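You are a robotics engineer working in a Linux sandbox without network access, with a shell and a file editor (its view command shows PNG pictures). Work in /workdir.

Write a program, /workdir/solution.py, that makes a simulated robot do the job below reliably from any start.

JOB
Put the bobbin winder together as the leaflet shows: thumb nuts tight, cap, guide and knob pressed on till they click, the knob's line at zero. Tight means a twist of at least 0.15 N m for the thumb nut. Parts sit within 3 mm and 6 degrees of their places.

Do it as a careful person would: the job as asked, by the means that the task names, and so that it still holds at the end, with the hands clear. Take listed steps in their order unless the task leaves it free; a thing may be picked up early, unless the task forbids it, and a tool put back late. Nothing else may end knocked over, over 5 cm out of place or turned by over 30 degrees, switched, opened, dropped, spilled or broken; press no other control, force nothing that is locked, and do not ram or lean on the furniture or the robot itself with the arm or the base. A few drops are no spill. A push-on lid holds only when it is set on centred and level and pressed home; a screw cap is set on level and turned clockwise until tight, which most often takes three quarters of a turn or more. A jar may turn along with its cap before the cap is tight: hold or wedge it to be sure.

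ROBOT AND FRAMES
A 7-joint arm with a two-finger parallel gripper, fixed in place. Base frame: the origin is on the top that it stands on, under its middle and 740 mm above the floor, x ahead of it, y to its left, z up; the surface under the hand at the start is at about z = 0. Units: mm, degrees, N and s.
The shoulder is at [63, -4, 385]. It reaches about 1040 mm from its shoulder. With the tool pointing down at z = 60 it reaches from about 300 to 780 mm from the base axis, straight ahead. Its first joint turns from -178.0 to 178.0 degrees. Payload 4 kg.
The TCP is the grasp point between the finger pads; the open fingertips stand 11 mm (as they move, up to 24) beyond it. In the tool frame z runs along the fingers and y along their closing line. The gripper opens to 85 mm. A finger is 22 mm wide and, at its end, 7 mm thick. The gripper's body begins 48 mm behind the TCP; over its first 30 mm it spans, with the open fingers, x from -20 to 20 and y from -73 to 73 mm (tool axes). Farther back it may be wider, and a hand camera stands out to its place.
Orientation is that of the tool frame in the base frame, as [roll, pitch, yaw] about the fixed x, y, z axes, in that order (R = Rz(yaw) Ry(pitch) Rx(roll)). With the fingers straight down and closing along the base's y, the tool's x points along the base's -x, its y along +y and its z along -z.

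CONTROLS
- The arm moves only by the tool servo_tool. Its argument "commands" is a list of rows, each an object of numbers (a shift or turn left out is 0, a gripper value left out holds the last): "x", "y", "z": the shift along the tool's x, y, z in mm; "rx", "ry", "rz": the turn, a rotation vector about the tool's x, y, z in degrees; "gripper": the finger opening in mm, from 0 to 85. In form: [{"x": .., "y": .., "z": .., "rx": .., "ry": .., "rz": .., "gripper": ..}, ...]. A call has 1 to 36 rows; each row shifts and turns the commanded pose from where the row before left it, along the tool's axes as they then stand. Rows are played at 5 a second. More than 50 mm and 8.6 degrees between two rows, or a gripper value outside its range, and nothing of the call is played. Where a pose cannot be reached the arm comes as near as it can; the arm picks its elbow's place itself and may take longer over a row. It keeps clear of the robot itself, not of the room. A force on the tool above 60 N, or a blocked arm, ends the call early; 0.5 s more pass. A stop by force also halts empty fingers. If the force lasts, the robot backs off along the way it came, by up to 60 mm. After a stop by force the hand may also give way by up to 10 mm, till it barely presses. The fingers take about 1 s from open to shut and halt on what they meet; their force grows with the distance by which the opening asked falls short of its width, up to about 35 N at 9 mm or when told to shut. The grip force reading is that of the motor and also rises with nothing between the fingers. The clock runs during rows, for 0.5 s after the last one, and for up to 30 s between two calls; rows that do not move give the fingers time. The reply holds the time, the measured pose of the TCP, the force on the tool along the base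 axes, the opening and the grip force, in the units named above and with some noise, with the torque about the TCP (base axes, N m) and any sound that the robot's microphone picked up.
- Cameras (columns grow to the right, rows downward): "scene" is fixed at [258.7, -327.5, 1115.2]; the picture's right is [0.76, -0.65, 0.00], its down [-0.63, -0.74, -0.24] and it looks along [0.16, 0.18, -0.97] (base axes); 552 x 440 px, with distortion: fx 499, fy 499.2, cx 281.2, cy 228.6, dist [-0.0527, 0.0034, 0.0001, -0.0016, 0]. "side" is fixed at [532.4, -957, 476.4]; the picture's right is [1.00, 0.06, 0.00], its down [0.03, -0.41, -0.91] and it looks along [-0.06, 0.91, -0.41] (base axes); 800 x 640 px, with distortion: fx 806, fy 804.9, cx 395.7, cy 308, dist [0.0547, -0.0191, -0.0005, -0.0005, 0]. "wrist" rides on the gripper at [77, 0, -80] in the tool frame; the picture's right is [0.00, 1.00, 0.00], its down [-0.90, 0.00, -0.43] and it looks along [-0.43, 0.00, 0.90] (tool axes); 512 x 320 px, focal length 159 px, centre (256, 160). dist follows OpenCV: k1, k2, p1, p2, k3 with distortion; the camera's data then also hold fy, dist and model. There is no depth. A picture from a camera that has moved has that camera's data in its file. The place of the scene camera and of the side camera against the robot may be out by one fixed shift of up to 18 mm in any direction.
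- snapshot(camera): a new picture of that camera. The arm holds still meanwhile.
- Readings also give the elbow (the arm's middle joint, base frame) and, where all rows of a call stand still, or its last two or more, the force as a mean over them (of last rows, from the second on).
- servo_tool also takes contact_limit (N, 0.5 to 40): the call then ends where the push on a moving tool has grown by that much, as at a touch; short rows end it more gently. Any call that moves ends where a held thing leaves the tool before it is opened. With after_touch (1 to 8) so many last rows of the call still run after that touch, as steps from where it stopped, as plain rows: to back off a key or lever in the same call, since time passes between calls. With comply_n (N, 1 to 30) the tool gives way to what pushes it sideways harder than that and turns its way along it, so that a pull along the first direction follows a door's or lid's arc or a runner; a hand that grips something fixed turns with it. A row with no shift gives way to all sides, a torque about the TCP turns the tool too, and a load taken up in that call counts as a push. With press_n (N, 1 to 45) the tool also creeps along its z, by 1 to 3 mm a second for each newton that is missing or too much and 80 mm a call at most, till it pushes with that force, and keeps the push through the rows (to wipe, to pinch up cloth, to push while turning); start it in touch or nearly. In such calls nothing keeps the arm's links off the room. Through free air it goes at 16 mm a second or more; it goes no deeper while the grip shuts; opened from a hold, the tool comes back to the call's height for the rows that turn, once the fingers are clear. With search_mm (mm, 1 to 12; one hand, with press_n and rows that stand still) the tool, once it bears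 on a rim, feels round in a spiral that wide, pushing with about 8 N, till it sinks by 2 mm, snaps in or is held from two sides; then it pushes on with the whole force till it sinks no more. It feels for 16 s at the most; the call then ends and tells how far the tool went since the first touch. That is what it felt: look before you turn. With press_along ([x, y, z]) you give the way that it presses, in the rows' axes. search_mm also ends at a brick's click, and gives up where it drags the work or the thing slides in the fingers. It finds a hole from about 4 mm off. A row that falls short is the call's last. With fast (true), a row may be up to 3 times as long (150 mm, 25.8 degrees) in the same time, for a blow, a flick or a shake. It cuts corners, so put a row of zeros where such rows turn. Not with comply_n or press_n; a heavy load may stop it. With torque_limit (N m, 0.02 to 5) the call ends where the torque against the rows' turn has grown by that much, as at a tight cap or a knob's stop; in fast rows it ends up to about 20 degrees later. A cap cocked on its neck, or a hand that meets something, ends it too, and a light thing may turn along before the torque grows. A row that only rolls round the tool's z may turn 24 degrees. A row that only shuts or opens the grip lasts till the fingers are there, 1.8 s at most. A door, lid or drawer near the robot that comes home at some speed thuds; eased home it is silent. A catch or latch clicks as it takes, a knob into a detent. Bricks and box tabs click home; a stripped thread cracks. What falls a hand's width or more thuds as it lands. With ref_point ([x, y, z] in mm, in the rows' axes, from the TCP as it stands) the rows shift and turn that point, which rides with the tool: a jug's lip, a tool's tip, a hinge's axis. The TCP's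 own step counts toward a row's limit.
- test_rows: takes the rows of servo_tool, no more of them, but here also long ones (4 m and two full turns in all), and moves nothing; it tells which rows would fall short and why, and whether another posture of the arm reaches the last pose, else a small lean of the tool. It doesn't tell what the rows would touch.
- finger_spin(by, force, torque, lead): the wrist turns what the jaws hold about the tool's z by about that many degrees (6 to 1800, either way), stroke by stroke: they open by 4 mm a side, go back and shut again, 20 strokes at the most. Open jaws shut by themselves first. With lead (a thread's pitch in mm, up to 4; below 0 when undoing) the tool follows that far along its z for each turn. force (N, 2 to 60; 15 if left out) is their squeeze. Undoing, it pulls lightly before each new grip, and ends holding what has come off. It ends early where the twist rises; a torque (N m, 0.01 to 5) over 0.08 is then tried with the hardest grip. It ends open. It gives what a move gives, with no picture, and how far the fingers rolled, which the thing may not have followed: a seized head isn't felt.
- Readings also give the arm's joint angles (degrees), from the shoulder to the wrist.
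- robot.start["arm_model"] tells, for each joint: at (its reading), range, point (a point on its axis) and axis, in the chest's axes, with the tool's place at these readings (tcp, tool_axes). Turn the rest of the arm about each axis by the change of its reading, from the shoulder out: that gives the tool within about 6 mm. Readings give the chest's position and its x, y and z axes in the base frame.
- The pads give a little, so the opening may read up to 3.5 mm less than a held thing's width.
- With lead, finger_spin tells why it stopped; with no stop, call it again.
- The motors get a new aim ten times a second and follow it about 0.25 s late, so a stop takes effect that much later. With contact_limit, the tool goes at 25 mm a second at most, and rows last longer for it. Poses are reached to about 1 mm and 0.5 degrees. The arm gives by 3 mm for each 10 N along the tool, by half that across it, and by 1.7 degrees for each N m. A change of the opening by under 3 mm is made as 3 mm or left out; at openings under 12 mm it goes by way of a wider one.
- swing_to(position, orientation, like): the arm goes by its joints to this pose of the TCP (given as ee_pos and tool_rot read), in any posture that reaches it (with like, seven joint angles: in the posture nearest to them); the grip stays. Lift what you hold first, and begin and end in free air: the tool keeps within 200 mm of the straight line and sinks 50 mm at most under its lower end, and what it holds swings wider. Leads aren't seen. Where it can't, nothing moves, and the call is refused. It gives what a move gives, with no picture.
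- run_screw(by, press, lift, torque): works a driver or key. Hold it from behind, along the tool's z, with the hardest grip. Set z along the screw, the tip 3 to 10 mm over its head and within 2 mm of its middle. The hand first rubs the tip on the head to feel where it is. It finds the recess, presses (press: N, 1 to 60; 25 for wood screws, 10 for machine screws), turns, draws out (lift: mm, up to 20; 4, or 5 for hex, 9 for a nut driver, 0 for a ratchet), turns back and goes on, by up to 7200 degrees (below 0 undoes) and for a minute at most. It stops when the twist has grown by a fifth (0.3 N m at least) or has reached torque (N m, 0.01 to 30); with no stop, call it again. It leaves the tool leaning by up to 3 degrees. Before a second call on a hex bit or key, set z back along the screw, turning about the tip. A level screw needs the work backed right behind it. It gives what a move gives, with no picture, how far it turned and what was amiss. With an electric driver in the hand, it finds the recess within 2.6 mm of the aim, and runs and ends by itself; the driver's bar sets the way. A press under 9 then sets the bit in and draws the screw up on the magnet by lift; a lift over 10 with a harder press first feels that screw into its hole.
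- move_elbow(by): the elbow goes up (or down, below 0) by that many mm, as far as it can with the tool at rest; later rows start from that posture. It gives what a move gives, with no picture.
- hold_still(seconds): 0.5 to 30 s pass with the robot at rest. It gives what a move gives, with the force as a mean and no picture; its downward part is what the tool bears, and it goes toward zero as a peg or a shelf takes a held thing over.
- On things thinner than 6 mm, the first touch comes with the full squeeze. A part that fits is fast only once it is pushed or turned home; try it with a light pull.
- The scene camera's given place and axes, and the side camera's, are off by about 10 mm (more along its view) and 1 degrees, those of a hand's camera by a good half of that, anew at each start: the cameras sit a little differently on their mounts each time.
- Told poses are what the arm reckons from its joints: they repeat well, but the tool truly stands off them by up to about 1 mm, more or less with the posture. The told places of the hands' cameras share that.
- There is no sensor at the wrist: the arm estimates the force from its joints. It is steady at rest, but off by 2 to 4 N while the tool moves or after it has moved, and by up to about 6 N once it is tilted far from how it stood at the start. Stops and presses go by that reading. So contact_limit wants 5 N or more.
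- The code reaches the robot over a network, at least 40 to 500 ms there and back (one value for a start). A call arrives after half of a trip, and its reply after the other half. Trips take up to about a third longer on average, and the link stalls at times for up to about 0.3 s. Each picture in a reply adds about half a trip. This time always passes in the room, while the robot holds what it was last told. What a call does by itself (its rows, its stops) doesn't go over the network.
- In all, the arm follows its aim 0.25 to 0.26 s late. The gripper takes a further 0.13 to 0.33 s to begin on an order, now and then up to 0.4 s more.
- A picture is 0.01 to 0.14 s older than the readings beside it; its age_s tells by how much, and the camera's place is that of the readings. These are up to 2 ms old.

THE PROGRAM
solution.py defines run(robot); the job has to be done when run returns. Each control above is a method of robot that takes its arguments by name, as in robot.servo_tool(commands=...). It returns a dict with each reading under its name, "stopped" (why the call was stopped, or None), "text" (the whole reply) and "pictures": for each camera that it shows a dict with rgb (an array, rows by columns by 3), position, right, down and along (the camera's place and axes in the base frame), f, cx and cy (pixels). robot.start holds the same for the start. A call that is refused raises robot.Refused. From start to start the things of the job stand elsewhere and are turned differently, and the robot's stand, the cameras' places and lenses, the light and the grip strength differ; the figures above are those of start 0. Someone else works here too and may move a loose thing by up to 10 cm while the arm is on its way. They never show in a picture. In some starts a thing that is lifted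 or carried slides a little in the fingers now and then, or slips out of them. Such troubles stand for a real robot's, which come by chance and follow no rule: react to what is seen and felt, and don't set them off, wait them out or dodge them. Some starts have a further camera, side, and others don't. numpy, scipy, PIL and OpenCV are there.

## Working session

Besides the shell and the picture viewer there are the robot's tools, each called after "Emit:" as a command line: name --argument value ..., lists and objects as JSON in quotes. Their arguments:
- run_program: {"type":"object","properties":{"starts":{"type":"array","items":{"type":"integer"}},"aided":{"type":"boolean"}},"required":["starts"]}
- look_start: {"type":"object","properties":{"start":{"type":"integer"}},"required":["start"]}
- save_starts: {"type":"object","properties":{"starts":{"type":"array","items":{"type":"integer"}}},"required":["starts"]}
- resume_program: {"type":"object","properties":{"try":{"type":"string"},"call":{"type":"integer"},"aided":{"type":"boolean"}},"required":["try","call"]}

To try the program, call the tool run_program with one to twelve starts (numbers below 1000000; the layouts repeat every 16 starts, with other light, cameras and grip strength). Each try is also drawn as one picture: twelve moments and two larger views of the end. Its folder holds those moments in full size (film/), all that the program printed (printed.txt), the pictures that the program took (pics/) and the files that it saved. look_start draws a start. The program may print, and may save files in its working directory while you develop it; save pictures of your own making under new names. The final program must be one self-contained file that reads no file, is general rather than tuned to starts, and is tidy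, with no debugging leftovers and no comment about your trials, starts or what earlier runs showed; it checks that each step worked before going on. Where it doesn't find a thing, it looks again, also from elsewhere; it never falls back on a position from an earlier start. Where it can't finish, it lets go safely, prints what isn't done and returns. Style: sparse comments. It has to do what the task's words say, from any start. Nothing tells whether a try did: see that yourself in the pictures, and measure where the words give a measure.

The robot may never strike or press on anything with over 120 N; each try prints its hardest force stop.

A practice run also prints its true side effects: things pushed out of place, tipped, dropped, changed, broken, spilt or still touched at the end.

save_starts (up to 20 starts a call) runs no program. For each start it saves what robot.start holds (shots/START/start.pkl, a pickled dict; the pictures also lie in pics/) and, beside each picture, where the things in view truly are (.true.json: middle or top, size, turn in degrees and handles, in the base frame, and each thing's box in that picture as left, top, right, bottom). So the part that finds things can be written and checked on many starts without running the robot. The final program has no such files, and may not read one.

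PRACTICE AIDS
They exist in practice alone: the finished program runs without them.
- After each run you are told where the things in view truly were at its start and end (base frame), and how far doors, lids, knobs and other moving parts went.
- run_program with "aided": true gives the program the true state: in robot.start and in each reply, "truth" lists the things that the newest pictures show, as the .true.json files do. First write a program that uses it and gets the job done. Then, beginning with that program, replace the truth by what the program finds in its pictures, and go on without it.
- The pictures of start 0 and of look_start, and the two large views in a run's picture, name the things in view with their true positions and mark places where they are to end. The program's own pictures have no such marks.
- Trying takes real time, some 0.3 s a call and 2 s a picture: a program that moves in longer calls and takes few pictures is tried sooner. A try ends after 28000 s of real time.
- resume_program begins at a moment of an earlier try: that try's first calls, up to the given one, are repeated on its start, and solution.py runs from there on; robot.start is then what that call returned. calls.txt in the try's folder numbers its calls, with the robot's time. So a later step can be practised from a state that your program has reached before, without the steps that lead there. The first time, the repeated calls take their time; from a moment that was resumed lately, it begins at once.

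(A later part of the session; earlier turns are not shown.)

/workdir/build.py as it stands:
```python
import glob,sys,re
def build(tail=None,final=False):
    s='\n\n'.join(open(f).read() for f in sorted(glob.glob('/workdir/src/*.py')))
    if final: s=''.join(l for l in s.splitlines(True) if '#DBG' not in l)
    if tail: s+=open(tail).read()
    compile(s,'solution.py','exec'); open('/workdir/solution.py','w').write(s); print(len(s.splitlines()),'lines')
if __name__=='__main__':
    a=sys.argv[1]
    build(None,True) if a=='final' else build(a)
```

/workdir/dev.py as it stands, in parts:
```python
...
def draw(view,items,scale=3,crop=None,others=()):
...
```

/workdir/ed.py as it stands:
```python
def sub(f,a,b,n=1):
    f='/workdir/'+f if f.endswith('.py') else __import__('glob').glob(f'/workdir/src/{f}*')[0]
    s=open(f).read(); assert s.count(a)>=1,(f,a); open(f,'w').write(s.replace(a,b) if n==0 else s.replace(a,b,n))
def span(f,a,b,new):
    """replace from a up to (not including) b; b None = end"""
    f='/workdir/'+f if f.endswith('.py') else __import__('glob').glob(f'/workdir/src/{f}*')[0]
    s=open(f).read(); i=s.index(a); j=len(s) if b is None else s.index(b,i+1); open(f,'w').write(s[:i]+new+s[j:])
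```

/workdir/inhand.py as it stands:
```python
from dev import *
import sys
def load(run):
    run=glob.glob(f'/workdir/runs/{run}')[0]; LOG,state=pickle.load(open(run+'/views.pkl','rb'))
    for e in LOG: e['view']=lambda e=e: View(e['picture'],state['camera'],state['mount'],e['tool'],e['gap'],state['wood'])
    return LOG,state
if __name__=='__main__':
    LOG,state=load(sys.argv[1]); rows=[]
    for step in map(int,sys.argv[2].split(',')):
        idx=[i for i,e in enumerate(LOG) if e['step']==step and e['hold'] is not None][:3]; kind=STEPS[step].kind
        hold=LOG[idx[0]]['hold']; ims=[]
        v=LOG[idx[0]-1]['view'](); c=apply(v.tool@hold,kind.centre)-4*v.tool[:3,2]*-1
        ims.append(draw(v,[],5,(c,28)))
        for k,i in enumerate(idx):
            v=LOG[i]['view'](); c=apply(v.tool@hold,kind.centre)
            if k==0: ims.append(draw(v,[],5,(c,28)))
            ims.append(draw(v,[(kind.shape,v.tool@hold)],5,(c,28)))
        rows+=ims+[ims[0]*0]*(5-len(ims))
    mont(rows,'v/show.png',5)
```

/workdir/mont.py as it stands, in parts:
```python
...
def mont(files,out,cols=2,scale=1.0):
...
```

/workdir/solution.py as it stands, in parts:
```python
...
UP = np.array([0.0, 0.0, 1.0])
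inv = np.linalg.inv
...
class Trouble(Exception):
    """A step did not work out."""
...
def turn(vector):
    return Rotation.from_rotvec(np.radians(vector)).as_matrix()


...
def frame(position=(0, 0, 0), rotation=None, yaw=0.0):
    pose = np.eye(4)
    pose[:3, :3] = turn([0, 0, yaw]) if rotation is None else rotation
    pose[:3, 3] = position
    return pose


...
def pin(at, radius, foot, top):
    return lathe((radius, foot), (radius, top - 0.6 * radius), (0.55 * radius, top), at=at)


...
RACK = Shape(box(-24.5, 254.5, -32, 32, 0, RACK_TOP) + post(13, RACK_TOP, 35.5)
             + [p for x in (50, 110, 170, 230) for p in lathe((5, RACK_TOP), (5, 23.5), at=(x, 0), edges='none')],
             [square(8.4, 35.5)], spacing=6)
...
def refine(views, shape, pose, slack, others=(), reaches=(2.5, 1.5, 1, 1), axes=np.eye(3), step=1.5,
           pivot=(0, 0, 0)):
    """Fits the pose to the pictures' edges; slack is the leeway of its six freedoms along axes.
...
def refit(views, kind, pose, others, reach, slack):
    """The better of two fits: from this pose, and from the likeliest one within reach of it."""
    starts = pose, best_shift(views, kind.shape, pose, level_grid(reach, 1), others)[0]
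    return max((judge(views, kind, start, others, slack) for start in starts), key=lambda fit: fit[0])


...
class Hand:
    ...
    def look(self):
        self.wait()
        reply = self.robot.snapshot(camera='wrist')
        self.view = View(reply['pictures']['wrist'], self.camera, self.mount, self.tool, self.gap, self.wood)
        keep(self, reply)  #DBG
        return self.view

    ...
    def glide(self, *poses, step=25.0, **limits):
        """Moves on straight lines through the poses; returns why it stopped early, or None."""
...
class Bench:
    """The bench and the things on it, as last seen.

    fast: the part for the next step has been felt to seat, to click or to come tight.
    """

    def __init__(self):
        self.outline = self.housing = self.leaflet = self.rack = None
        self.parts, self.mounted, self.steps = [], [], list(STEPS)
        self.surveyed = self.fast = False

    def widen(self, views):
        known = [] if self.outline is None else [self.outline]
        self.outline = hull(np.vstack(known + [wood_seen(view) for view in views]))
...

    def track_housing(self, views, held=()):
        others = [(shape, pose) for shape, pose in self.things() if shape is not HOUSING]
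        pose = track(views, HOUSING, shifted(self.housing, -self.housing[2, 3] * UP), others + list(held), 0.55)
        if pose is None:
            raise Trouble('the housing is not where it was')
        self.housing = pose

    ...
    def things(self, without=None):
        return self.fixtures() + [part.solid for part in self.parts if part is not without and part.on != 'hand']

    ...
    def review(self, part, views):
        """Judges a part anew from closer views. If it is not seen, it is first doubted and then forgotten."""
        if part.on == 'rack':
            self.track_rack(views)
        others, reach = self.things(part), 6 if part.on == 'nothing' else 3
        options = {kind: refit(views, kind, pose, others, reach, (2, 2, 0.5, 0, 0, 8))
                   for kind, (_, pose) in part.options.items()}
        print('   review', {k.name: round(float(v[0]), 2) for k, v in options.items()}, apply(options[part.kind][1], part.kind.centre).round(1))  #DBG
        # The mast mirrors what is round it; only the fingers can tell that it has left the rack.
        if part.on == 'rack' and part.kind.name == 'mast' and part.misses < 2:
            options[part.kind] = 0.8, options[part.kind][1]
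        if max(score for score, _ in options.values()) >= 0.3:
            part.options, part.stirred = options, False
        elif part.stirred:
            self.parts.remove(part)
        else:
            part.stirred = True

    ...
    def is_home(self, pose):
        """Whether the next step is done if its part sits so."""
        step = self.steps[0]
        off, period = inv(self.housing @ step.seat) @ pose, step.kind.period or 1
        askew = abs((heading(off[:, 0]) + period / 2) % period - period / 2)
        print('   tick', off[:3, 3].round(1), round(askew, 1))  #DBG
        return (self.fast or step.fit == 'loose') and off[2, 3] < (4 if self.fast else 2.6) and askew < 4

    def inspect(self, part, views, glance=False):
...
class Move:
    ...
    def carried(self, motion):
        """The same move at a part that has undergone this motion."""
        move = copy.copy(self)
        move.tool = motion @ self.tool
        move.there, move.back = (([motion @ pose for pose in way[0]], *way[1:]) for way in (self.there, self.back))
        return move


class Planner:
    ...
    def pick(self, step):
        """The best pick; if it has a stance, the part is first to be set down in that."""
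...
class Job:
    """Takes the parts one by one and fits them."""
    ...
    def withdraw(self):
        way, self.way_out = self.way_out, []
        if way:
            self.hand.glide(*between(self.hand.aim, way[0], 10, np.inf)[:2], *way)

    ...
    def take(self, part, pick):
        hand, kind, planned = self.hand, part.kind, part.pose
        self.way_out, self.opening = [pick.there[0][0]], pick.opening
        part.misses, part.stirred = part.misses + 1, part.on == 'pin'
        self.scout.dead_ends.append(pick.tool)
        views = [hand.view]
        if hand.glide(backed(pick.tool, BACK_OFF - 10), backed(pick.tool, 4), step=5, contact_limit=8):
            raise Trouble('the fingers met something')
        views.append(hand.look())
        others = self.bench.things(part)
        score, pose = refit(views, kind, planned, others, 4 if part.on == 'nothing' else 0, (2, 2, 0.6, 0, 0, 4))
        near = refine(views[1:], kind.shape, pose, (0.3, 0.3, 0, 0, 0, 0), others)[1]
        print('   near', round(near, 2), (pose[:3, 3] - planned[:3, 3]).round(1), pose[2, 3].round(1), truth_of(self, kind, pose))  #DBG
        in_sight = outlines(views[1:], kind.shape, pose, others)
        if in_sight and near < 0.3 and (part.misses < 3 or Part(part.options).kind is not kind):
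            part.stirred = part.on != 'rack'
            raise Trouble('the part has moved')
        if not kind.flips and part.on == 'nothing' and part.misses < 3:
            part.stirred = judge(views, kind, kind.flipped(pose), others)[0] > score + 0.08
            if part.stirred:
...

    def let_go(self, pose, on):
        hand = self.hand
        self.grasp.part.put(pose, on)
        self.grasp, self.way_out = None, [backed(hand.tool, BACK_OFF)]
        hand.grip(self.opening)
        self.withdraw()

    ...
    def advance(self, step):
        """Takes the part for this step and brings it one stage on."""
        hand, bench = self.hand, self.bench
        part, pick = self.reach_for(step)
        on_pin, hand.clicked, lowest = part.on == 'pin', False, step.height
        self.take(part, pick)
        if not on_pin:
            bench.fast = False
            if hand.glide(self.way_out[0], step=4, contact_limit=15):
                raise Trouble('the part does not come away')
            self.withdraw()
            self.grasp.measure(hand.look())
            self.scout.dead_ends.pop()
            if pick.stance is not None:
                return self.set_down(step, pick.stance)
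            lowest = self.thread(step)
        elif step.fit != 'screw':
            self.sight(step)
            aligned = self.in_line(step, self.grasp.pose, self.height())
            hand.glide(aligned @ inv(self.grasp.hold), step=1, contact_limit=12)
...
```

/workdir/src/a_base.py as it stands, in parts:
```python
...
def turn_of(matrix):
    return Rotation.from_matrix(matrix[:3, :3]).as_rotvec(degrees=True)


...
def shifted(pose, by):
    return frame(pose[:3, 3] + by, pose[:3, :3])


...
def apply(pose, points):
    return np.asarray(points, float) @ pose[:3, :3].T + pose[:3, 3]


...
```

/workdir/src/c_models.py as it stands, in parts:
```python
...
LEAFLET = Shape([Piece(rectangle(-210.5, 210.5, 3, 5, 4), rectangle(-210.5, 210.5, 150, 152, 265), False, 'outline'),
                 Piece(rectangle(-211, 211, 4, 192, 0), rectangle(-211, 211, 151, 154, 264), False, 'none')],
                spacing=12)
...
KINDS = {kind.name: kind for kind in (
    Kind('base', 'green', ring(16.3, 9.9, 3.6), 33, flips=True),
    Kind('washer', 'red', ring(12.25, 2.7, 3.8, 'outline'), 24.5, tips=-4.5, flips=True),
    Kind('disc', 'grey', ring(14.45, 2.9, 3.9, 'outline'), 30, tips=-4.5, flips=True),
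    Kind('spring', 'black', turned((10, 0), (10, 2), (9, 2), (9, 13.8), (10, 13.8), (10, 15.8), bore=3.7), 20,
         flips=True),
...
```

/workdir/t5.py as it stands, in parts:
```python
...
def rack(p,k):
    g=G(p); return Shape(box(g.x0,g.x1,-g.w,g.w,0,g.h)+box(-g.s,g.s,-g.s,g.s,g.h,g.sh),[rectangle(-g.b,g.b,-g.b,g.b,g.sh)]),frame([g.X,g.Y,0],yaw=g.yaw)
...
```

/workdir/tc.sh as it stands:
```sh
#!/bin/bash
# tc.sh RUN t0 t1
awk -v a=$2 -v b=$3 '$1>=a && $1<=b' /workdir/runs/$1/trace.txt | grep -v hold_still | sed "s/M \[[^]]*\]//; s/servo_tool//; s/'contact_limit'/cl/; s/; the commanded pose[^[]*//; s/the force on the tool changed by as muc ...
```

```bash
cd /workdir; cp -r src src_old9; cat ed.py; cat dv.sh; cat resume.txt; grep -n " 1619\.\| 1620\." runs/042_start151/calls.txt | head; grep -n -A42 "^knob" runs/042_start145/log.txt | cut -c1-200; cat kn.py
```

```text
def sub(f,a,b,n=1):
    f='/workdir/'+f if f.endswith('.py') else __import__('glob').glob(f'/workdir/src/{f}*')[0]
    s=open(f).read(); assert s.count(a)>=1,(f,a); open(f,'w').write(s.replace(a,b) if n==0 else s.replace(a,b,n))
def span(f,a,b,new):
    """replace from a up to (not including) b; b None = end"""
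    f='/workdir/'+f if f.endswith('.py') else __import__('glob').glob(f'/workdir/src/{f}*')[0]
    s=open(f).read(); i=s.index(a); j=len(s) if b is None else s.index(b,i+1); open(f,'w').write(s[:i]+new+s[j:])
#!/bin/bash
# dv.sh 'python settings' : dev build with overrides
cd /workdir; python build.py tail_dev.py; echo "$1" >> solution.py
036_start126
775:775 1619.7 s hold_still
241:knob t 1274.5 nothing [157.  68.   8.] lean 0.0 tilt 30.0 cost 0.8 
242-   review {'spring': 0.13, 'collar': 0.58, 'bobbin': 0.29, 'guide': 0.03, 'knob': 0.79, 'pad': 0.21} [156.5  69.8   8. ]
243-   near 0.75 [-0.1 -0.3  0.5] 0.5 
244-   measure 0.72 [ 0.3 -0.1  0.2  0.1] | 0.72 [ 0.3 -0.1  0.2  0.1]  
245-   measure 0.71 [ 0.2 -0.1  0.2  0.1] | 0.77 [0.1 0.3 0.  2.1]  
246-   track 20 0 0.84 [ 1.1 -0.1  0.4] 0.14
247-   measure 0.73 [ 0.2 -0.1  0.1  0.1] | 0.77 [0.1 0.2 0.  1.9]  
248-   track 20 0 0.85 [-0.2 -0.   0. ] 0.03
249-   enter 0.0  -5.6 off [-0.2  0. ] F [1.3, -2.1, -1.7]
250-   press 20 True 53.3
251-   track 20 0 0.86 [-0.3 -0.4  0. ] -0.11
252-   on pin 0.9 [ 0.  -0.1  1.9] | 0.93 [ 0.2 -0.2  5.3] 1.0 True 
253-   on pin 0.82 [-0.3  0.1  0.8] | 0.83 [-0.1  0.1  0.8] 1.0 True 
254-   tick [-0.3  0.1  0.8] 2.9
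255-pad t 1347.2 nothing [ 304. -208.    4.] lean 0.0 tilt -20.0 cost 0.4 
256-   review {'pad': 0.75} [ 302.7 -207.5    4.1]
257-   near 0.63 [-0.1 -0.3  0.1] -0.0 
258-   measure 0.86 [-0.1  0.1 -0.1  0.1] | 0.87 [-0.1  0.1 -0.2  0.2]  
259-   measure 0.82 [-0.1  0.1 -0.1  0.1] | 0.83 [-0.1  0.2 -0.2  0.3]  
260-   track 20 0 0.9 [-0.6  1.   0.3] -0.04
261-   measure 0.86 [-0.2  0.  -0.1  0.2] | 0.85 [-0.1  0.  -0.2  0.4]  
262-   track 20 0 0.87 [ 0.4 -0.4  0.1] 0.0
263-   enter 0.0  -5.5 off [ 0.  -0.1] F [0.9, -2.2, -3.1]
264-   track 20 0 0.87 [-0.4  0.2  0.3] 0.16
265-   on pin 0.79 [-0.2 -0.4 -0.7] | 0.87 [-0.6 -0.6 -1.3] 9.0 False 
266-   on pin 0.74 [-0.3 -0.2 -0.8] | 0.77 [-0.5 -0.2 -0.7] 2.0 False 
267-   tick [-0.3 -0.2 -0.8] 0.0
268-holder t 1409.0 nothing [357. -74.  21.] lean 0.0 tilt -20.0 cost 0.4 
269-   review {'nut': 0.27, 'holder': 0.81} [356.6 -73.7  20.4]
270-   near 0.76 [-0.7  0.4 -0.4] -0.7 
271-   measure 0.69 [-0.2  0.3 -0.1 -0.1] | 0.84 [-0.6  0.2 -1.5  2.3]  
272-   measure 0.66 [-0.2  0.2 -0.1 -0.1] | 0.81 [-0.1  0.2 -0.3 -3. ]  
273-   track 20 0 0.84 [0.1 0.1 0.2] -0.13
274-   measure 0.64 [-0.2  0.1 -0.1 -0.1] | 0.8 [-0.1  0.1 -0.2 -4.3]  
275-   track 20 0 0.81 [-0.2 -0.2  0.3] -0.0
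276-   enter 0.0  -3.8 off [-0.2 -0.3] F [-0.9, -0.4, 1.4]
277-   felt -58.9 off [1.1 0.1] None ['chest position: [-0.1, -0.0, 384.8]', 'chest axes: [[1.0, 0.0, 0.0002], [0.0, 1.0, 0.0], [-0.0002, 0.0, 1.0]]']
278-   measure 0.36 [ 0.3 -0.2  0.2  0. ] | 0.64 [-1.6  0.2 -4.4 -2.2] SLID 
279-   down 62.0 want 63.1 [ 1.8  0.5 -1. ] 0.64
280-   track 20 0 0.89 [ 0.1 -0.4  0.5] 0.05
281-   on pin 0.78 [ 0.2 -0.5 -0.7] | 0.79 [ 0.2 -0.2 -0.7] 1.0 True 
282-   tick [ 0.2 -0.5 -0.7] 0.3
283-   tick [ 0.2 -0.5 -0.7] 0.3
"""kn.py RUNGLOB [show]: direction of the knob's line in the later views; clicks and torque stops"""
from inhand import *
import re
ims=[]
for f in sorted(glob.glob(f'/workdir/runs/{sys.argv[1]}')):
    L,S=load(f.split('/')[-1]); H=S['housing']; top=apply(H,[*KNOB_PIN,72.6])
    others=[(KINDS[k].shape,H@p) for k,p in S['mounted'] if k!='knob']
    V=[(e,e['view']()) for e in L if e['step']>=13 and norm(e['tool'][:3,3]-top)<200]
    t13=max(e['time'] for e in L if e['step']==13)
    V=[(e,v) for e,v in V if (e['step']>13 or e['time']>=t13) and v.shows(top+level_grid(14,7),[(e_k.shape,v.tool@e['hold']) for e_k in [STEPS[min(e['step'],18)].kind] if e['hold'] is not None],shrink=0).all()]
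    V=sorted(V,key=lambda ev:ev[1].grain(top)*norm(ev[1].eye-top)/(ev[1].eye-top)[2])[:6]; out=[]
    for e,v in V:
        x,y=np.meshgrid(np.arange(-16,16,.2),np.arange(16,-16,-.2))
        im=sample(v.rgb,v.project(apply(H,np.stack([x+KNOB_PIN[0],y+KNOB_PIN[1],0*x+72.6],-1)))); g=im.mean(-1)
        zone=(x>-11)&(x<-2.5)&(abs(y)<5); w=np.maximum(g-(g[zone].max()+np.percentile(g[zone],20))/2,0)*zone
        cols=w.sum(0)>0
        if cols.sum()>25 and np.median(g[np.hypot(x,y)<11])<0.7*g[zone].max():
            yc=(w*y).sum(0)[cols]/w.sum(0)[cols]; out.append(f"{np.degrees(np.arctan(np.polyfit(x[0][cols],yc,1)[0])):.1f}@{v.grain(top):.1f}")
        ims.append(np.clip(im[...,::-1],0,255).astype(np.uint8))
    ims+=[ims[0]*0]*(6-len(V))
    log=open(f+'/log.txt').read()
    print(f.split('/')[-1],'line',' '.join(out),'clicks',len(re.findall(r'press \d+ True',log)),'tight',log.count('torque asked'))
cv2.imwrite('/workdir/v/a.png',np.vstack([np.hstack(ims[i:i+6]) for i in range(0,len(ims),6)]))
```

```bash
cd /workdir; OMP_NUM_THREADS=1 timeout 500 python kn.py '04[12]_*' | cut -c1-120; for f in runs/04[12]_*; do echo -n "$(basename $f) "; awk '/^knob/{k=1} /^pad/{k=0} k&&/tick/{printf "%s ", $NF} END{print ""}' $f/log.txt; done; awk '/^mast/{k=1} /^bar/{k=0} k&&/tick/{printf "%s ", $NF} END{print ""}' runs/04[12]_*/log.txt;  awk '/^lever/{k=1} /^nut/{k=0} k&&/tick/{printf "%s ", $NF} END{print ""}' runs/04[12]_*/log.txt; for f in runs/04[12]_*; do awk '/^bar/{k=1} k&&/tick/{printf "%s ", $NF}' $f/log.txt; done
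```

```text
041_start132 line 0.5@0.4 0.8@0.7 0.7@0.8 0.1@1.1 2.2@1.2 0.8@1.3 clicks 3 tight 2
041_start133 line 0.4@0.7 0.7@1.0 -0.7@0.8 0.6@1.2 0.0@1.0 -0.3@1.1 clicks 3 tight 2
041_start134 line -0.0@0.7 0.5@0.8 1.0@1.0 0.2@1.1 1.4@1.2 1.0@1.3 clicks 3 tight 2
041_start135 line 0.2@0.9 0.7@0.8 0.4@0.8 0.4@1.1 0.8@1.3 0.9@1.3 clicks 3 tight 2
041_start136 line 0.0@0.8 0.6@0.7 -0.3@0.8 0.0@0.8 -0.6@1.1 0.4@1.2 clicks 3 tight 2
041_start137 line -0.3@1.1 0.6@1.2 -0.7@1.0 0.8@1.0 -1.5@1.4 -0.1@1.5 clicks 3 tight 2
041_start138 line 0.5@0.9 -0.5@1.0 -4.2@1.5 0.0@1.7 -1.2@1.8 3.2@1.6 clicks 3 tight 2
041_start139 line 0.5@0.8 -0.7@1.2 0.7@1.2 0.4@1.2 0.2@1.3 -1.7@1.3 clicks 3 tight 2
042_start140 line -0.9@0.7 -1.4@0.9 0.1@0.8 -0.3@1.0 -0.8@1.2 -0.8@1.3 clicks 3 tight 2
042_start141 line 0.1@0.7 0.3@0.7 0.1@0.9 0.2@1.0 0.6@1.0 0.2@1.1 clicks 3 tight 2
042_start142 line -1.4@0.7 -1.2@1.1 -2.9@0.8 -2.5@1.1 -0.8@1.2 -0.5@0.8 clicks 3 tight 2
042_start143 line -0.7@0.6 -0.9@0.6 -0.4@1.0 0.3@1.4 0.2@1.4 -0.9@1.5 clicks 3 tight 2
042_start144 line 1.8@0.9 1.1@0.8 0.2@1.2 2.3@1.2 2.0@1.3 2.1@1.3 clicks 3 tight 2
042_start145 line -3.8@0.7 -4.4@0.9 -3.4@0.9 -4.0@0.7 -3.8@0.9 -3.6@1.0 clicks 3 tight 2
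042_start146 line 0.1@0.7 0.2@1.2 0.2@1.4 -0.3@0.9 0.9@1.5 0.5@1.0 clicks 3 tight 2
042_start147 line 0.1@0.7 -0.4@0.9 0.3@0.7 0.5@0.7 0.6@1.1 -0.1@1.1 clicks 3 tight 2
042_start148 line -0.9@1.1 -0.1@1.1 -0.0@0.8 0.3@0.8 0.1@1.2 0.8@1.5 clicks 3 tight 2
042_start149 line 0.1@0.8 0.3@0.7 0.2@0.8 -0.2@0.8 0.2@0.7 -0.1@1.1 clicks 3 tight 2
042_start150 line -1.5@0.7 -0.1@0.9 -0.5@1.1 -0.4@1.1 -0.1@1.3 -0.7@1.3 clicks 2 tight 2
042_start151 line -0.3@0.9 0.2@1.1 0.1@0.8 0.5@1.2 -1.5@1.3 0.1@0.9 clicks 3 tight 2
041_start132 0.4 
041_start133 0.0 
041_start134 0.1 
041_start135 0.4 
041_start136 0.3 
041_start137 0.9 
041_start138 0.8 
041_start139 0.3 
042_start140 1.4 0.8 
042_start141 0.1 
042_start142 1.4 
042_start143 0.3 
042_start144 0.4 
042_start145 2.9 
042_start146 1.0 
042_start147 0.4 
042_start148 0.4 
042_start149 0.2 
042_start150 0.6 
042_start151 0.1 
0.7 0.7 1.0 1.0 1.7 1.7 3.9 3.9 0.9 0.9 1.0 1.0 0.9 0.9 3.0 3.0 1.9 1.9 0.6 0.6 0.5 0.5 0.3 0.3 1.9 1.9 0.9 0.9 0.3 0.3 1.0 1.0 0.9 0.9 0.9 0.9 0.8 0.8 3.7 3.7 
0.1 0.1 0.6 0.6 0.1 0.1 0.7 0.7 0.1 0.1 0.7 0.7 1.1 1.1 2.1 2.1 0.2 0.2 0.6 0.6 0.5 0.5 0.6 0.6 1.1 1.1 0.4 0.3 0.2 0.2 0.4 0.4 0.6 0.6 0.1 0.1 0.2 0.2 1.8 1.8 
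0.4 0.4 0.9 0.9 0.2 0.2 0.5 0.5 0.5 0.5 0.3 0.3 1.0 1.0 0.0 0.0 0.7 0.7 0.4 0.4 0.9 0.9 0.2 0.2 0.2 0.2 0.8 0.8 0.2 0.2 0.0 0.0 0.1 0.1 0.0 0.0 0.1 0.1 0.5 0.5 
```

```bash
cd /workdir; python - <<'E'
from ed import *
sub('g',"""        others, reach = self.things(part), 6 if part.on == 'nothing' else 3
        options = {kind: refit(views, kind, pose, others, reach, (2, 2, 0.5, 0, 0, 8))
""","""        # The rack tells the turn of what it holds better than their own outlines do.
        others, (reach, swing) = self.things(part), {'nothing': (6, 8), 'pin': (3, 8), 'rack': (3, 0)}[part.on]
        options = {kind: refit(views, kind, pose, others, reach, (2, 2, 0.5, 0, 0, swing))
""")
sub('j',"""        others = self.bench.things(part)
        score, pose = refit(views, kind, planned, others, 4 if part.on == 'nothing' else 0, (2, 2, 0.6, 0, 0, 4))
""","""        others, slack = self.bench.things(part), (2, 2, 0.6, 0, 0, 4 * (part.on != 'rack'))
        score, pose = refit(views, kind, planned, others, 4 if part.on == 'nothing' else 0, slack)
""")
sub('g',"""    def track_housing(self""","""    def rack_has_risen(self, views, rise, held):
        \"\"\"Whether the rack fits the views better with its socket so much higher than on the bench.\"\"\"
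        others = [(shape, pose) for shape, pose in self.things() if shape is not RACK] + held
        poses = [self.rack] + [self.rack @ frame(rise * UP, turn([0, sag, 0])) for sag in (0, 3, 6)]
        fits = [refine(views, RACK, pose, (2, 2, 1, 0.5, 0.5, 2), others, (3, 2, 1.5, 1), step=2)[1] for pose in poses]
        print('   rack', np.round(fits, 2))  #DBG
        return max(fits[1:]) > max(fits[0] + 0.1, 0.4)

    def track_housing(self""")
sub('j',"""    def let_go(self, pose, on):""","""    def lift(self, socket):
        \"\"\"Lifts the held part clear; socket is its pose in the rack, if it stands deep in that.\"\"\"
        hand, grasp, start = self.hand, self.grasp, self.hand.tool
        if hand.glide(self.way_out[0], step=4, contact_limit=15):
            raise Trouble('the part does not come away')
        rise = hand.tool[2, 3] - start[2, 3]
        if socket is not None and self.bench.rack_has_risen([hand.look()], rise, [(grasp.shape, grasp.pose)]):
            hand.glide(start, step=2, contact_limit=8)
            self.let_go(socket, 'rack')
            raise Trouble('the rack came up with the part')
        self.withdraw()

    def let_go(self, pose, on):""")
sub('j',"""        self.take(part, pick)
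        if not on_pin:
            bench.fast = False
            if hand.glide(self.way_out[0], step=4, contact_limit=15):
                raise Trouble('the part does not come away')
            self.withdraw()
""","""        socket = part.pose if part.on == 'rack' and part.kind.square else None
        self.take(part, pick)
        bench.retakes += on_pin
        if not on_pin:
            bench.fast = False
            self.lift(socket)
""")
sub('g',"""    fast: the part for the next step has been felt to seat, to click or to come tight.
""","""    fast: the part for the next step has been felt to seat, to click or to come tight.
    retakes: how often it has been taken again on its pin.
""")
sub('g',"""        self.surveyed = self.fast = False
""","""        self.surveyed, self.fast, self.retakes = False, False, 0
""")
sub('g',"""        return (self.fast or step.fit == 'loose') and off[2, 3] < (4 if self.fast else 2.6) and askew < 4
""","""        in_line = askew < (6 if step.kind.square else min(2.2 + 0.6 * self.retakes, 5))
        return in_line and (self.fast or step.fit == 'loose') and off[2, 3] < (4 if self.fast else 2.6)
""")
sub('g',"""        self.fast = False
        return True""","""        self.fast, self.retakes = False, 0
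        return True""")
E
cat > x_twist.py <<'E'
_take=Job.take
TW=[12,-12]
def take(self,part,pick):
    if part.kind.name=='mast' and TW:
        a=TW.pop(0); planned=part.pose
        part.options[part.kind]=0.8,planned@frame(yaw=a); pick=pick.carried(part.pose@inv(planned))
        print('   TWIST',a)
    return _take(self,part,pick)
Job.take=take
E
echo 042_start151 > resume.txt; ./dv.sh 'pass'; cat x_twist.py >> solution.py; awk 'length>120' src/*.py | grep -v DBG
```

```text
2525 lines
```

Emit:
resume_program --try "042_start151" --call 775

```text
start 151: the program ran to its end; ended at 2132 s after 211 calls; force stops 0; side effects: none; picture: runs/043_start151/film.png
truly, at the start (base frame, mm): winder housing middle [444.0, 320.0, 58.0], turned -92.0 degrees; tension base middle [558.0, 326.0, 5.0], turned -63.0 degrees; felt washer middle [764.0, 121.0, 26.0], turned -177.0 degrees; tension disc middle [823.0, 124.0, 26.0], turned -177.0 degrees; tension disc middle [704.0, 117.0, 26.0], turned -177.0 degrees; felt washer middle [644.0, 114.0, 26.0], turned -177.0 degrees; tension spring middle [687.0, 26.0, 8.0], turned -47.0 degrees; stop lever middle [2.0, 260.0, 5.0], turned 180.0 degrees; drive collar middle [322.0, 245.0, 5.0], turned 95.0 degrees; empty bobbin middle [283.0, 379.0, 6.0], turned -76.0 degrees; felt pad middle [506.0, 76.0, 5.0], turned -88.0 degrees; cone holder middle [820.0, 328.0, 21.0], turned -102.0 degrees; quilting thread cone middle [607.0, 226.0, 50.0], turned 15.0 degrees; square mast middle [873.0, 127.0, 89.0], turned -177.0 degrees; eyelet bar middle [233.0, 145.0, 14.0], turned -135.0 degrees; thumb nut middle [679.0, 265.0, 7.0], turned 179.0 degrees
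truly, at the end (base frame, mm): winder housing middle [443.0, 320.0, 58.0], turned -92.0 degrees; tension base middle [407.0, 313.0, 59.0], turned -156.0 degrees; felt washer middle [407.0, 314.0, 74.0], turned 102.0 degrees; tension disc middle [407.0, 314.0, 71.0], turned 72.0 degrees; tension disc middle [407.0, 313.0, 68.0], turned 148.0 degrees; felt washer middle [407.0, 313.0, 65.0], turned 42.0 degrees; tension spring middle [407.0, 314.0, 84.0], turned -169.0 degrees; stop lever middle [454.0, 219.0, 69.0], turned 177.0 degrees; drive collar middle [401.0, 227.0, 59.0], turned 120.0 degrees; empty bobbin middle [402.0, 228.0, 70.0], turned -94.0 degrees; felt pad middle [479.0, 411.0, 59.0], turned -146.0 degrees; cone holder middle [479.0, 410.0, 84.0], turned 26.0 degrees; quilting thread cone middle [478.0, 408.0, 113.0], turned -91.0 degrees; square mast middle [239.0, 416.0, 20.0], turned -11.0 degrees; eyelet bar middle [233.0, 145.0, 14.0], turned -135.0 degrees; thumb nut middle [475.0, 218.0, 81.0], turned 96.0 degrees
resume /workdir/runs/042_start151/state_01619.7.pkl 1619.4
END mast it does not go home
left 0 cpu 45
```

```bash
cd /workdir; cut -c1-200 runs/043_start151/log.txt | head -120; ./tc.sh 043_start151 1619 1720 170
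```

```text
mast t 1620.6 rack [873. 125.  88.] lean 0.0 tilt 30.0 cost 0.4 
   track 6 0 0.79 [-0.   1.6 -0.4] 0.03
   review {'mast': 0.71} [873.5 126.5  88.5]
   TWIST 12
   near 0.66 [-0.1  0.6  0.1] 13.6 
   rack [0.46 0.46 0.43 0.44]
   measure 0.69 [-0.1 -0.4 -0.1  0.4] | 0.75 [-0.  -0.4 -0.   0.6]  
   measure 0.77 [0.5 0.3 0.4 0.8] | 0.9 [-4.9  0.2 -3.6 -8.1]  
   track 20 0 0.8 [ 0.6 -0.3  0.2] 0.06
   measure 0.66 [0.2 0.4 0.1 0.7] | 0.8 [0.2 0.1 0.2 3. ]  
   track 20 0 0.73 [-0.5  0.3 -0. ] -0.12
   enter 0.0 BLOCKED 29.5 off [-2.   6.1] F [5.2, -1.3, -1.8]
   felt 21.0 off [-2.9  9.7] None ['chest position: [0.1, -0.1, 384.6]', 'chest axes: [[1.0, 0.0, 0.0001], [0.0, 1.0, 0.0], [-0.0001, 0.0, 1.0]]']
   measure 0.82 [ 0.3 -0.7  0.2  0.3] | 0.67 [ 3.3 -0.5  2.4 -0.2]  
   track 20 0 0.76 [-0.4 -0.1 -0.1] 0.19
   enter 2.5 BLOCKED 18.1 off [-7.   8.3] F [2.1, -0.6, 2.8]
   felt 16.5 off [-8.   6.5] None ['chest position: [0.1, -0.1, 384.6]', 'chest axes: [[1.0, 0.0, 0.0001], [0.0, 1.0, 0.0], [-0.0001, 0.0, 1.0]]']
   measure 0.71 [-0.5 -0.4 -0.4  0.1] | 0.71 [-0.7 -0.4 -0.5  0.2]  
   track 20 0 0.84 [-0.   0.2  0. ] -0.01
   enter -2.5 BLOCKED 17.4 off [-5.7  8.8] F [4.8, -1.6, 1.3]
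   felt 14.2 off [-10.3  12. ] None ['chest position: [0.1, -0.1, 384.6]', 'chest axes: [[1.0, 0.0, 0.0001], [0.0, 1.0, 0.0], [-0.0001, 0.0, 1.0]]']
   measure 0.59 [-0.3 -0.3 -0.2 -0.4] | 0.58 [-1.3  0.1 -1.   0.1]  
   track 20 0 0.76 [ 0.2 -0.   0. ] 0.02
   enter 0.0 BLOCKED 15.5 off [-7.4 10.1] F [4.5, -0.9, 1.6]
   felt 13.3 off [-10.   10.8] None ['chest position: [0.1, -0.1, 384.6]', 'chest axes: [[1.0, 0.0, 0.0001], [0.0, 1.0, 0.0001], [-0.0001, -0.0001, 1.0]]']
   measure 0.64 [-0.6 -0.1 -0.4 -0.3] | 0.78 [-1.2  0.2 -0.9 -7.7]  
   track 20 0 0.78 [-0.4 -0.1  0. ] -0.02
   enter 5.0 BLOCKED 14.1 off [-8.7  7.4] F [2.7, -1.2, 0.0]
   felt 13.3 off [-6.7  7.3] None ['chest position: [0.1, -0.1, 384.6]', 'chest axes: [[1.0, 0.0, 0.0001], [0.0, 1.0, 0.0001], [-0.0001, -0.0001, 1.0]]']
   measure 0.59 [-0.7  0.  -0.5 -0.3] | 0.93 [ -2.1   0.2  -1.5 -12.2]  
   track 20 0 0.77 [ 0.  -0.3  0. ] -0.13
   enter -5.0 BLOCKED 16.5 off [-6.4 11.2] F [6.1, -0.9, -0.1]
   felt 11.8 off [-9.8  4. ] stopped in row 5: it sank and bears again, or is held from two sides; the commanded pose is now the measured one ['chest axes: [[1.0, 0.0, 0.0], [0.0, 1.0, 0.0], [0.0, 0.0
   TROUBLE 1791.0 the part does not go on
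   measure 0.23 [-0.1 -0.1 -0.1  0.1] | 0.82 [ -7.6   0.2  -5.5 -15.5] SLID 
   leaning 0.45 83
   settled 0.45 (array([233., 400.,  14.]), np.float64(83.0))  3
mast t 1857.1 nothing [233. 400.  14.] lean 83.0 tilt -10.0 cost 0.2 stage
   review {'mast': 0.79} [234.4 394.8  13.4]
   TWIST -12
   TROUBLE 1887.9 the fingers met something
mast t 1891.2 nothing [234. 395.  13.] lean 83.0 tilt 0.0 cost 0.6 stage
   review {'mast': 0.59} [233.8 398.9  13.1]
   TROUBLE 1906.2 the fingers met something
mast t 1909.7 nothing [234. 399.  13.] lean 83.0 tilt 0.0 cost 0.7 stage
   review {'mast': 0.63} [233.7 400.5  12.9]
   TROUBLE 1923.7 the fingers met something
mast t 1927.0 nothing [234. 400.  13.] lean 83.0 tilt 20.0 cost 1.2 stage
   review {'mast': 0.41} [234.8 403.3  12.8]
mast t 1932.6 nothing [236. 402.   6.] lean 90.0 tilt 30.0 cost 1.0 stage
   review {'mast': 0.89} [236.6 404.8   5.9]
   TROUBLE 1941.2 the fingers met something
mast t 1944.7 nothing [237. 405.   6.] lean 90.0 tilt 20.0 cost 1.2 stage
   review {'mast': 0.85} [237.4 407.6   6. ]
   TROUBLE 1952.1 the fingers met something
mast t 1955.4 nothing [237. 408.   6.] lean 90.0 tilt 0.0 cost 1.3 stage
   review {'mast': 0.85} [236.  406.9   5.7]
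   TROUBLE 1970.1 the fingers met something
mast t 1973.4 nothing [236. 407.   6.] lean 90.0 tilt -10.0 cost 1.4 stage
   review {'mast': 0.8} [237.7 406.9   5.8]
   TROUBLE 1995.8 the fingers met something
mast t 1999.1 nothing [238. 407.   6.] lean 90.0 tilt -30.0 cost 1.7 stage
   review {'mast': 0.72} [238.2 407.6   6.2]
   TROUBLE 2018.3 the fingers met something
mast t 2021.6 nothing [238. 408.   6.] lean 90.0 tilt 40.0 cost 1.8 stage
   review {'mast': 0.61} [237.  403.2   6.1]
   TROUBLE 2035.7 the fingers met something
mast t 2039.2 nothing [237. 403.   6.] lean 90.0 tilt -30.0 cost 2.4 stage
   review {'mast': 0.64} [236.1 403.4   6.5]
   TROUBLE 2053.3 the fingers met something
mast t 2056.7 nothing [236. 403.   6.] lean 90.0 tilt 20.0 cost 3.3 stage
   review {'mast': 0.79} [238.1 409.6   6.2]
   TROUBLE 2069.8 the fingers met something
mast t 2073.1 nothing [238. 410.   6.] lean 90.0 tilt -20.0 cost 3.4 stage
   review {'mast': 0.72} [240.2 417.    6.3]
   TROUBLE 2085.7 the fingers met something
mast t 2089.0 nothing [240. 417.   6.] lean 90.0 tilt 10.0 cost 3.7 stage
   review {'mast': 0.8} [237.8 411.3   6.4]
   TROUBLE 2102.9 the fingers met something
mast t 2106.4 nothing [238. 411.   6.] lean 90.0 tilt -20.0 cost 4.0 stage
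   review {'mast': 0.63} [238.7 411.1   6.4]
   TROUBLE 2121.6 the fingers met something
END it does not go home
1622.0  1 {} [479.8, 410.4, 210.7] F [2.1, 1.8, 0.7]  gap 37.2 0.1  
1625.1 swing_to 0 {} [826.9, 123.1, 210.3] F [0.7, -2.0, 1.2]  gap 37.2 0.1  [11, 55, 0, 62, 8, 33, -14]
1631.0  16 {cl: 8} [863.5, 123.4, 149.6] F [1.1, -3.0, -0.5]  gap 37.2 0.1  
1633.6  3 {cl: 8} [865.2, 124.7, 146.0] F [1.5, -1.5, -0.2]  gap 37.2 0.1  
1635.2  1 {} [865.2, 124.7, 146.1] F [2.2, -0.4, 0.4]  gap 12.0 42.0  
1637.4  8 {cl: 15} [865.8, 125.3, 178.1] F [0.2, -1.2, -1.5]  gap 12.0 41.8  
1640.5  5 {} [828.9, 115.9, 242.0] F [0.2, -2.4, -2.7]  gap 12.0 41.3  
1647.5 swing_to 0 {} [477.2, 337.2, 235.9] F [5.3, -2.1, -0.3]  gap 12.7 41.0  [24, 34, -1, 104, -46, 37, 100]
1650.2  4 {cl: 8} [477.7, 337.8, 237.4] F [5.1, 0.0, -1.3]  gap 12.5 42.4 row 3: FORCE; the commanded pos [] 
1653.0  10 {cl: 8} [479.1, 339.4, 238.5] F [5.6, -1.7, -1.4]  gap 12.5 41.6 row 4: FORCE; the commanded pos [] 
1654.4  24 {cl: 6} [479.6, 339.7, 239.3] F [5.2, -1.3, -1.8]  gap 12.5 41.8 row 4: FORCE; the commanded pos [] 
1671.6  5 {'press_n': 8, , 'search_mm': 4} [482.5, 346.0, 231.0] F [1.8, -1.4, 4.4]  gap 12.5 41.5 None ['the tool went since the first touch: [2.6, 5.4, -7.8]'] 
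1673.0  4 {} [484.2, 348.6, 227.0] F [1.7, 1.1, 16.8]  gap 12.5 41.8  
1674.4  4 {cl: 8} [482.7, 346.5, 228.7] F [4.0, 0.2, 2.5]  gap 12.5 41.7 row 4: FORCE; the commanded pos [] 
1677.3  8 {cl: 8} [482.9, 345.1, 228.5] F [3.3, -1.0, 4.3]  gap 12.5 41.9 row 5: FORCE; the commanded pos [] 
1679.2  19 {cl: 6} [483.3, 345.0, 227.8] F [2.1, -0.6, 2.8]  gap 12.5 42.2 row 6: FORCE; the commanded pos [] 
1696.0  5 {'press_n': 8, , 'search_mm': 4} [480.6, 344.9, 226.1] F [4.5, 3.0, 5.7]  gap 12.5 42.2 None ['the tool went since the first touch: [-2.9, -0.2, -1.8]'] 
1697.1  2 {} [480.6, 345.5, 224.7] F [3.6, 2.9, 15.4]  gap 12.5 41.7  
1698.4  3 {cl: 8} [480.8, 343.7, 226.0] F [3.8, -2.9, 2.6]  gap 12.5 41.5 row 3: FORCE; the commanded pos [] 
1701.1  7 {cl: 8} [479.8, 343.9, 226.3] F [1.7, -1.4, 0.5]  gap 12.5 41.9 row 4: FORCE; the commanded pos [] 
1702.5  16 {cl: 6} [480.5, 343.8, 226.9] F [4.8, -1.6, 1.3]  gap 12.5 42.1 row 3: FORCE; the commanded pos [] 
1719.7  5 {'press_n': 8, , 'search_mm': 4} [485.7, 346.1, 223.7] F [1.8, 3.8, 5.9]  gap 12.5 41.9 None ['the tool went since the first touch: [4.5, 1.8, -3.0]'] 
```

View /workdir/runs/043_start151/film.png

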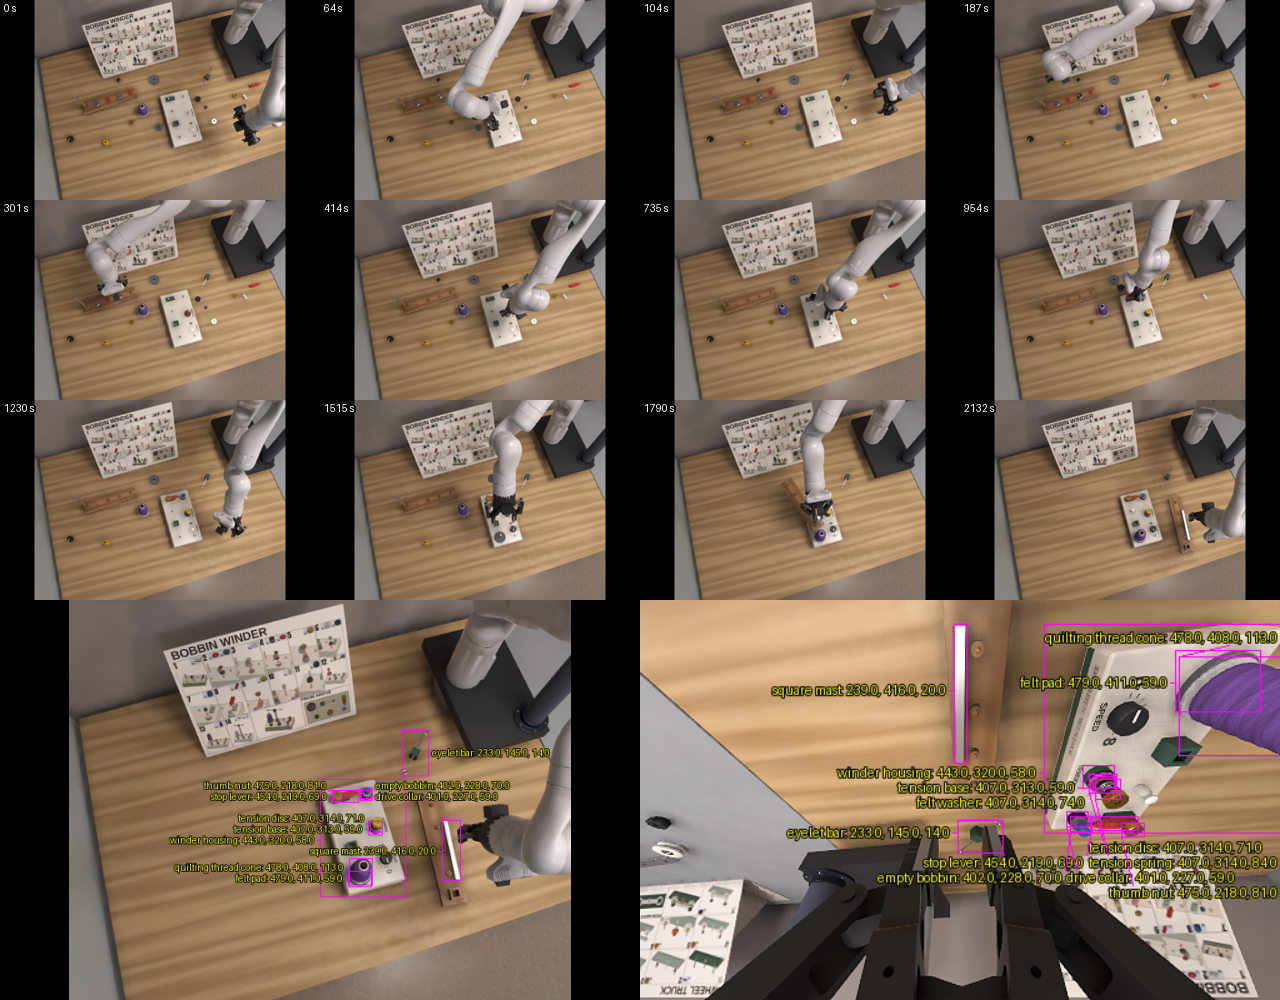

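```bash
cd /workdir; cat > t56.py <<'E'
from inhand import *
LOG,state=load(sys.argv[1])
st=pickle.load(open('runs/042_start151/state_01619.7.pkl','rb'))
idx=[i for i,e in enumerate(LOG) if e['step']==17 and e['hold'] is not None]
e=LOG[idx[0]]; v=e['view'](); held=v.tool@e['hold']; rack=st['rack']; socket=rack@frame([0,0,13.5])
motion=held@inv(socket); print(motion[:3,3],turn_of(motion))
others=[(KINDS['mast'].shape,held),(LEAFLET,st['leaflet'])]
risen=motion@rack; ims=[]
for pose in [rack,shifted(risen,-risen[2,3]*UP)]+[risen@frame(rotation=turn([0,s,0])) for s in (0,3,6)]:
    p,q=refine([v],RACK,pose,(2,2,1,0.5,0.5,2),others,(3,2,1.5,1),step=2); print(round(q,2),p[:3,3],turn_of(inv(pose)@p))
    ims.append(draw(v,[(RACK,p)],3,(apply(held,[0,0,100]),85),others))
mont(ims,'v/show.png',3)
E
OMP_NUM_THREADS=1 python t56.py 043_start151
```

```text
[  48.14 -182.55   30.08] [ 0.01 -0.1  12.43]
0.48 [872.78 125.61  -0.02] [ 0.01 -0.01 -0.21]
0.58 [875.69 129.02   0.04] [ 0.01 -0.05 -0.18]
0.75 [875.07 126.93  31.55] [-0.01 -0.06 -0.34]
0.85 [875.58 127.1   31.58] [-0.    0.04 -0.36]
0.77 [875.99 127.5   31.47] [ 0.03 -0.29 -0.31]
```

View /workdir/v/show.png

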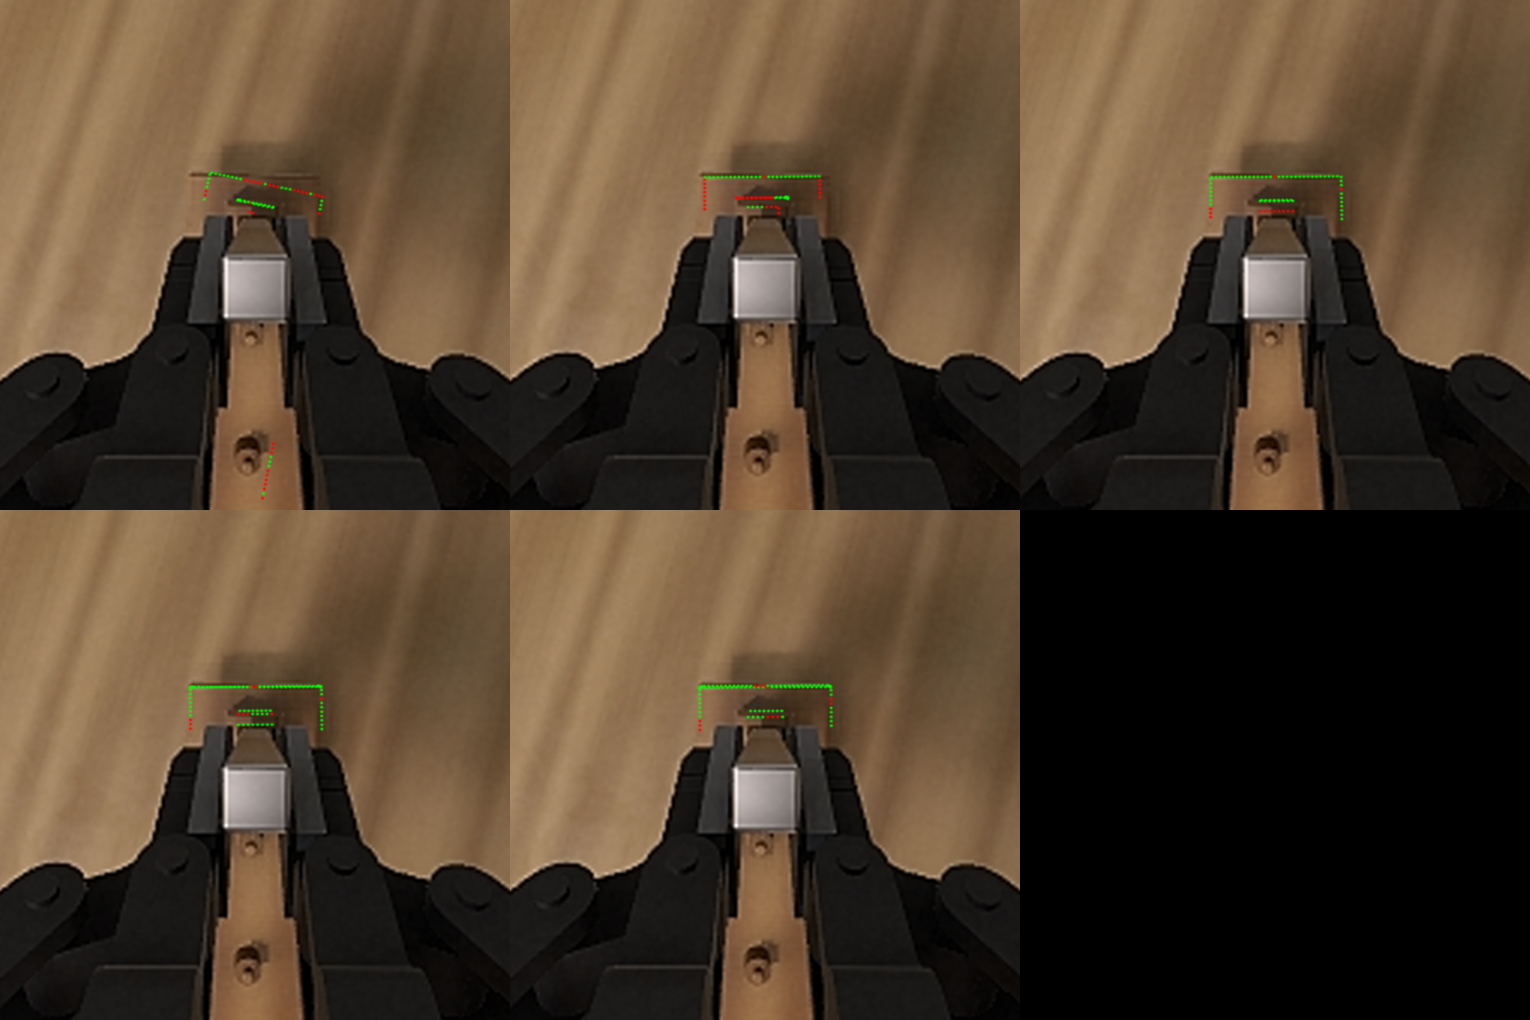

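```bash
cd /workdir; python - <<'E'
from ed import *
span('g',"    def rack_has_risen","    def track_housing",'''    def rack_has_followed(self, views, motion, held):
        """Whether the rack fits the views better as hanging on a part that was so moved than on the bench."""
        others = [(shape, pose) for shape, pose in self.things() if shape is not RACK] + held
        risen = motion @ self.rack
        poses = [self.rack, shifted(risen, -risen[2, 3] * UP)]
        poses += [risen @ frame(rotation=turn([0, sag, 0])) for sag in (0, 3, 6)]
        fits = [refine(views, RACK, pose, (2, 2, 1, 0.5, 0.5, 2), others, (3, 2, 1.5, 1), step=2)[1] for pose in poses]
        print('   rack', np.round(fits, 2))  #DBG
        return max(fits[2:]) > max(*fits[:2], 0.4) + 0.1

''')
span('j',"        rise = hand.tool[2, 3] - start[2, 3]","            hand.glide(start, step=2",'''        held = [(grasp.shape, grasp.pose)]
        if socket is not None and self.bench.rack_has_followed([hand.look()], grasp.pose @ inv(socket), held):
''')
E
sed -n '/def lift/,/def let_go/p' src/j_job.py; ./dv.sh 'pass'; cat x_twist.py >> solution.py
```

```text
    def lift(self, socket):
        """Lifts the held part clear; socket is its pose in the rack, if it stands deep in that."""
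        hand, grasp, start = self.hand, self.grasp, self.hand.tool
        if hand.glide(self.way_out[0], step=4, contact_limit=15):
            raise Trouble('the part does not come away')
        held = [(grasp.shape, grasp.pose)]
        if socket is not None and self.bench.rack_has_followed([hand.look()], grasp.pose @ inv(socket), held):
            hand.glide(start, step=2, contact_limit=8)
            self.let_go(socket, 'rack')
            raise Trouble('the rack came up with the part')
        self.withdraw()

    def let_go(self, pose, on):
2527 lines
```

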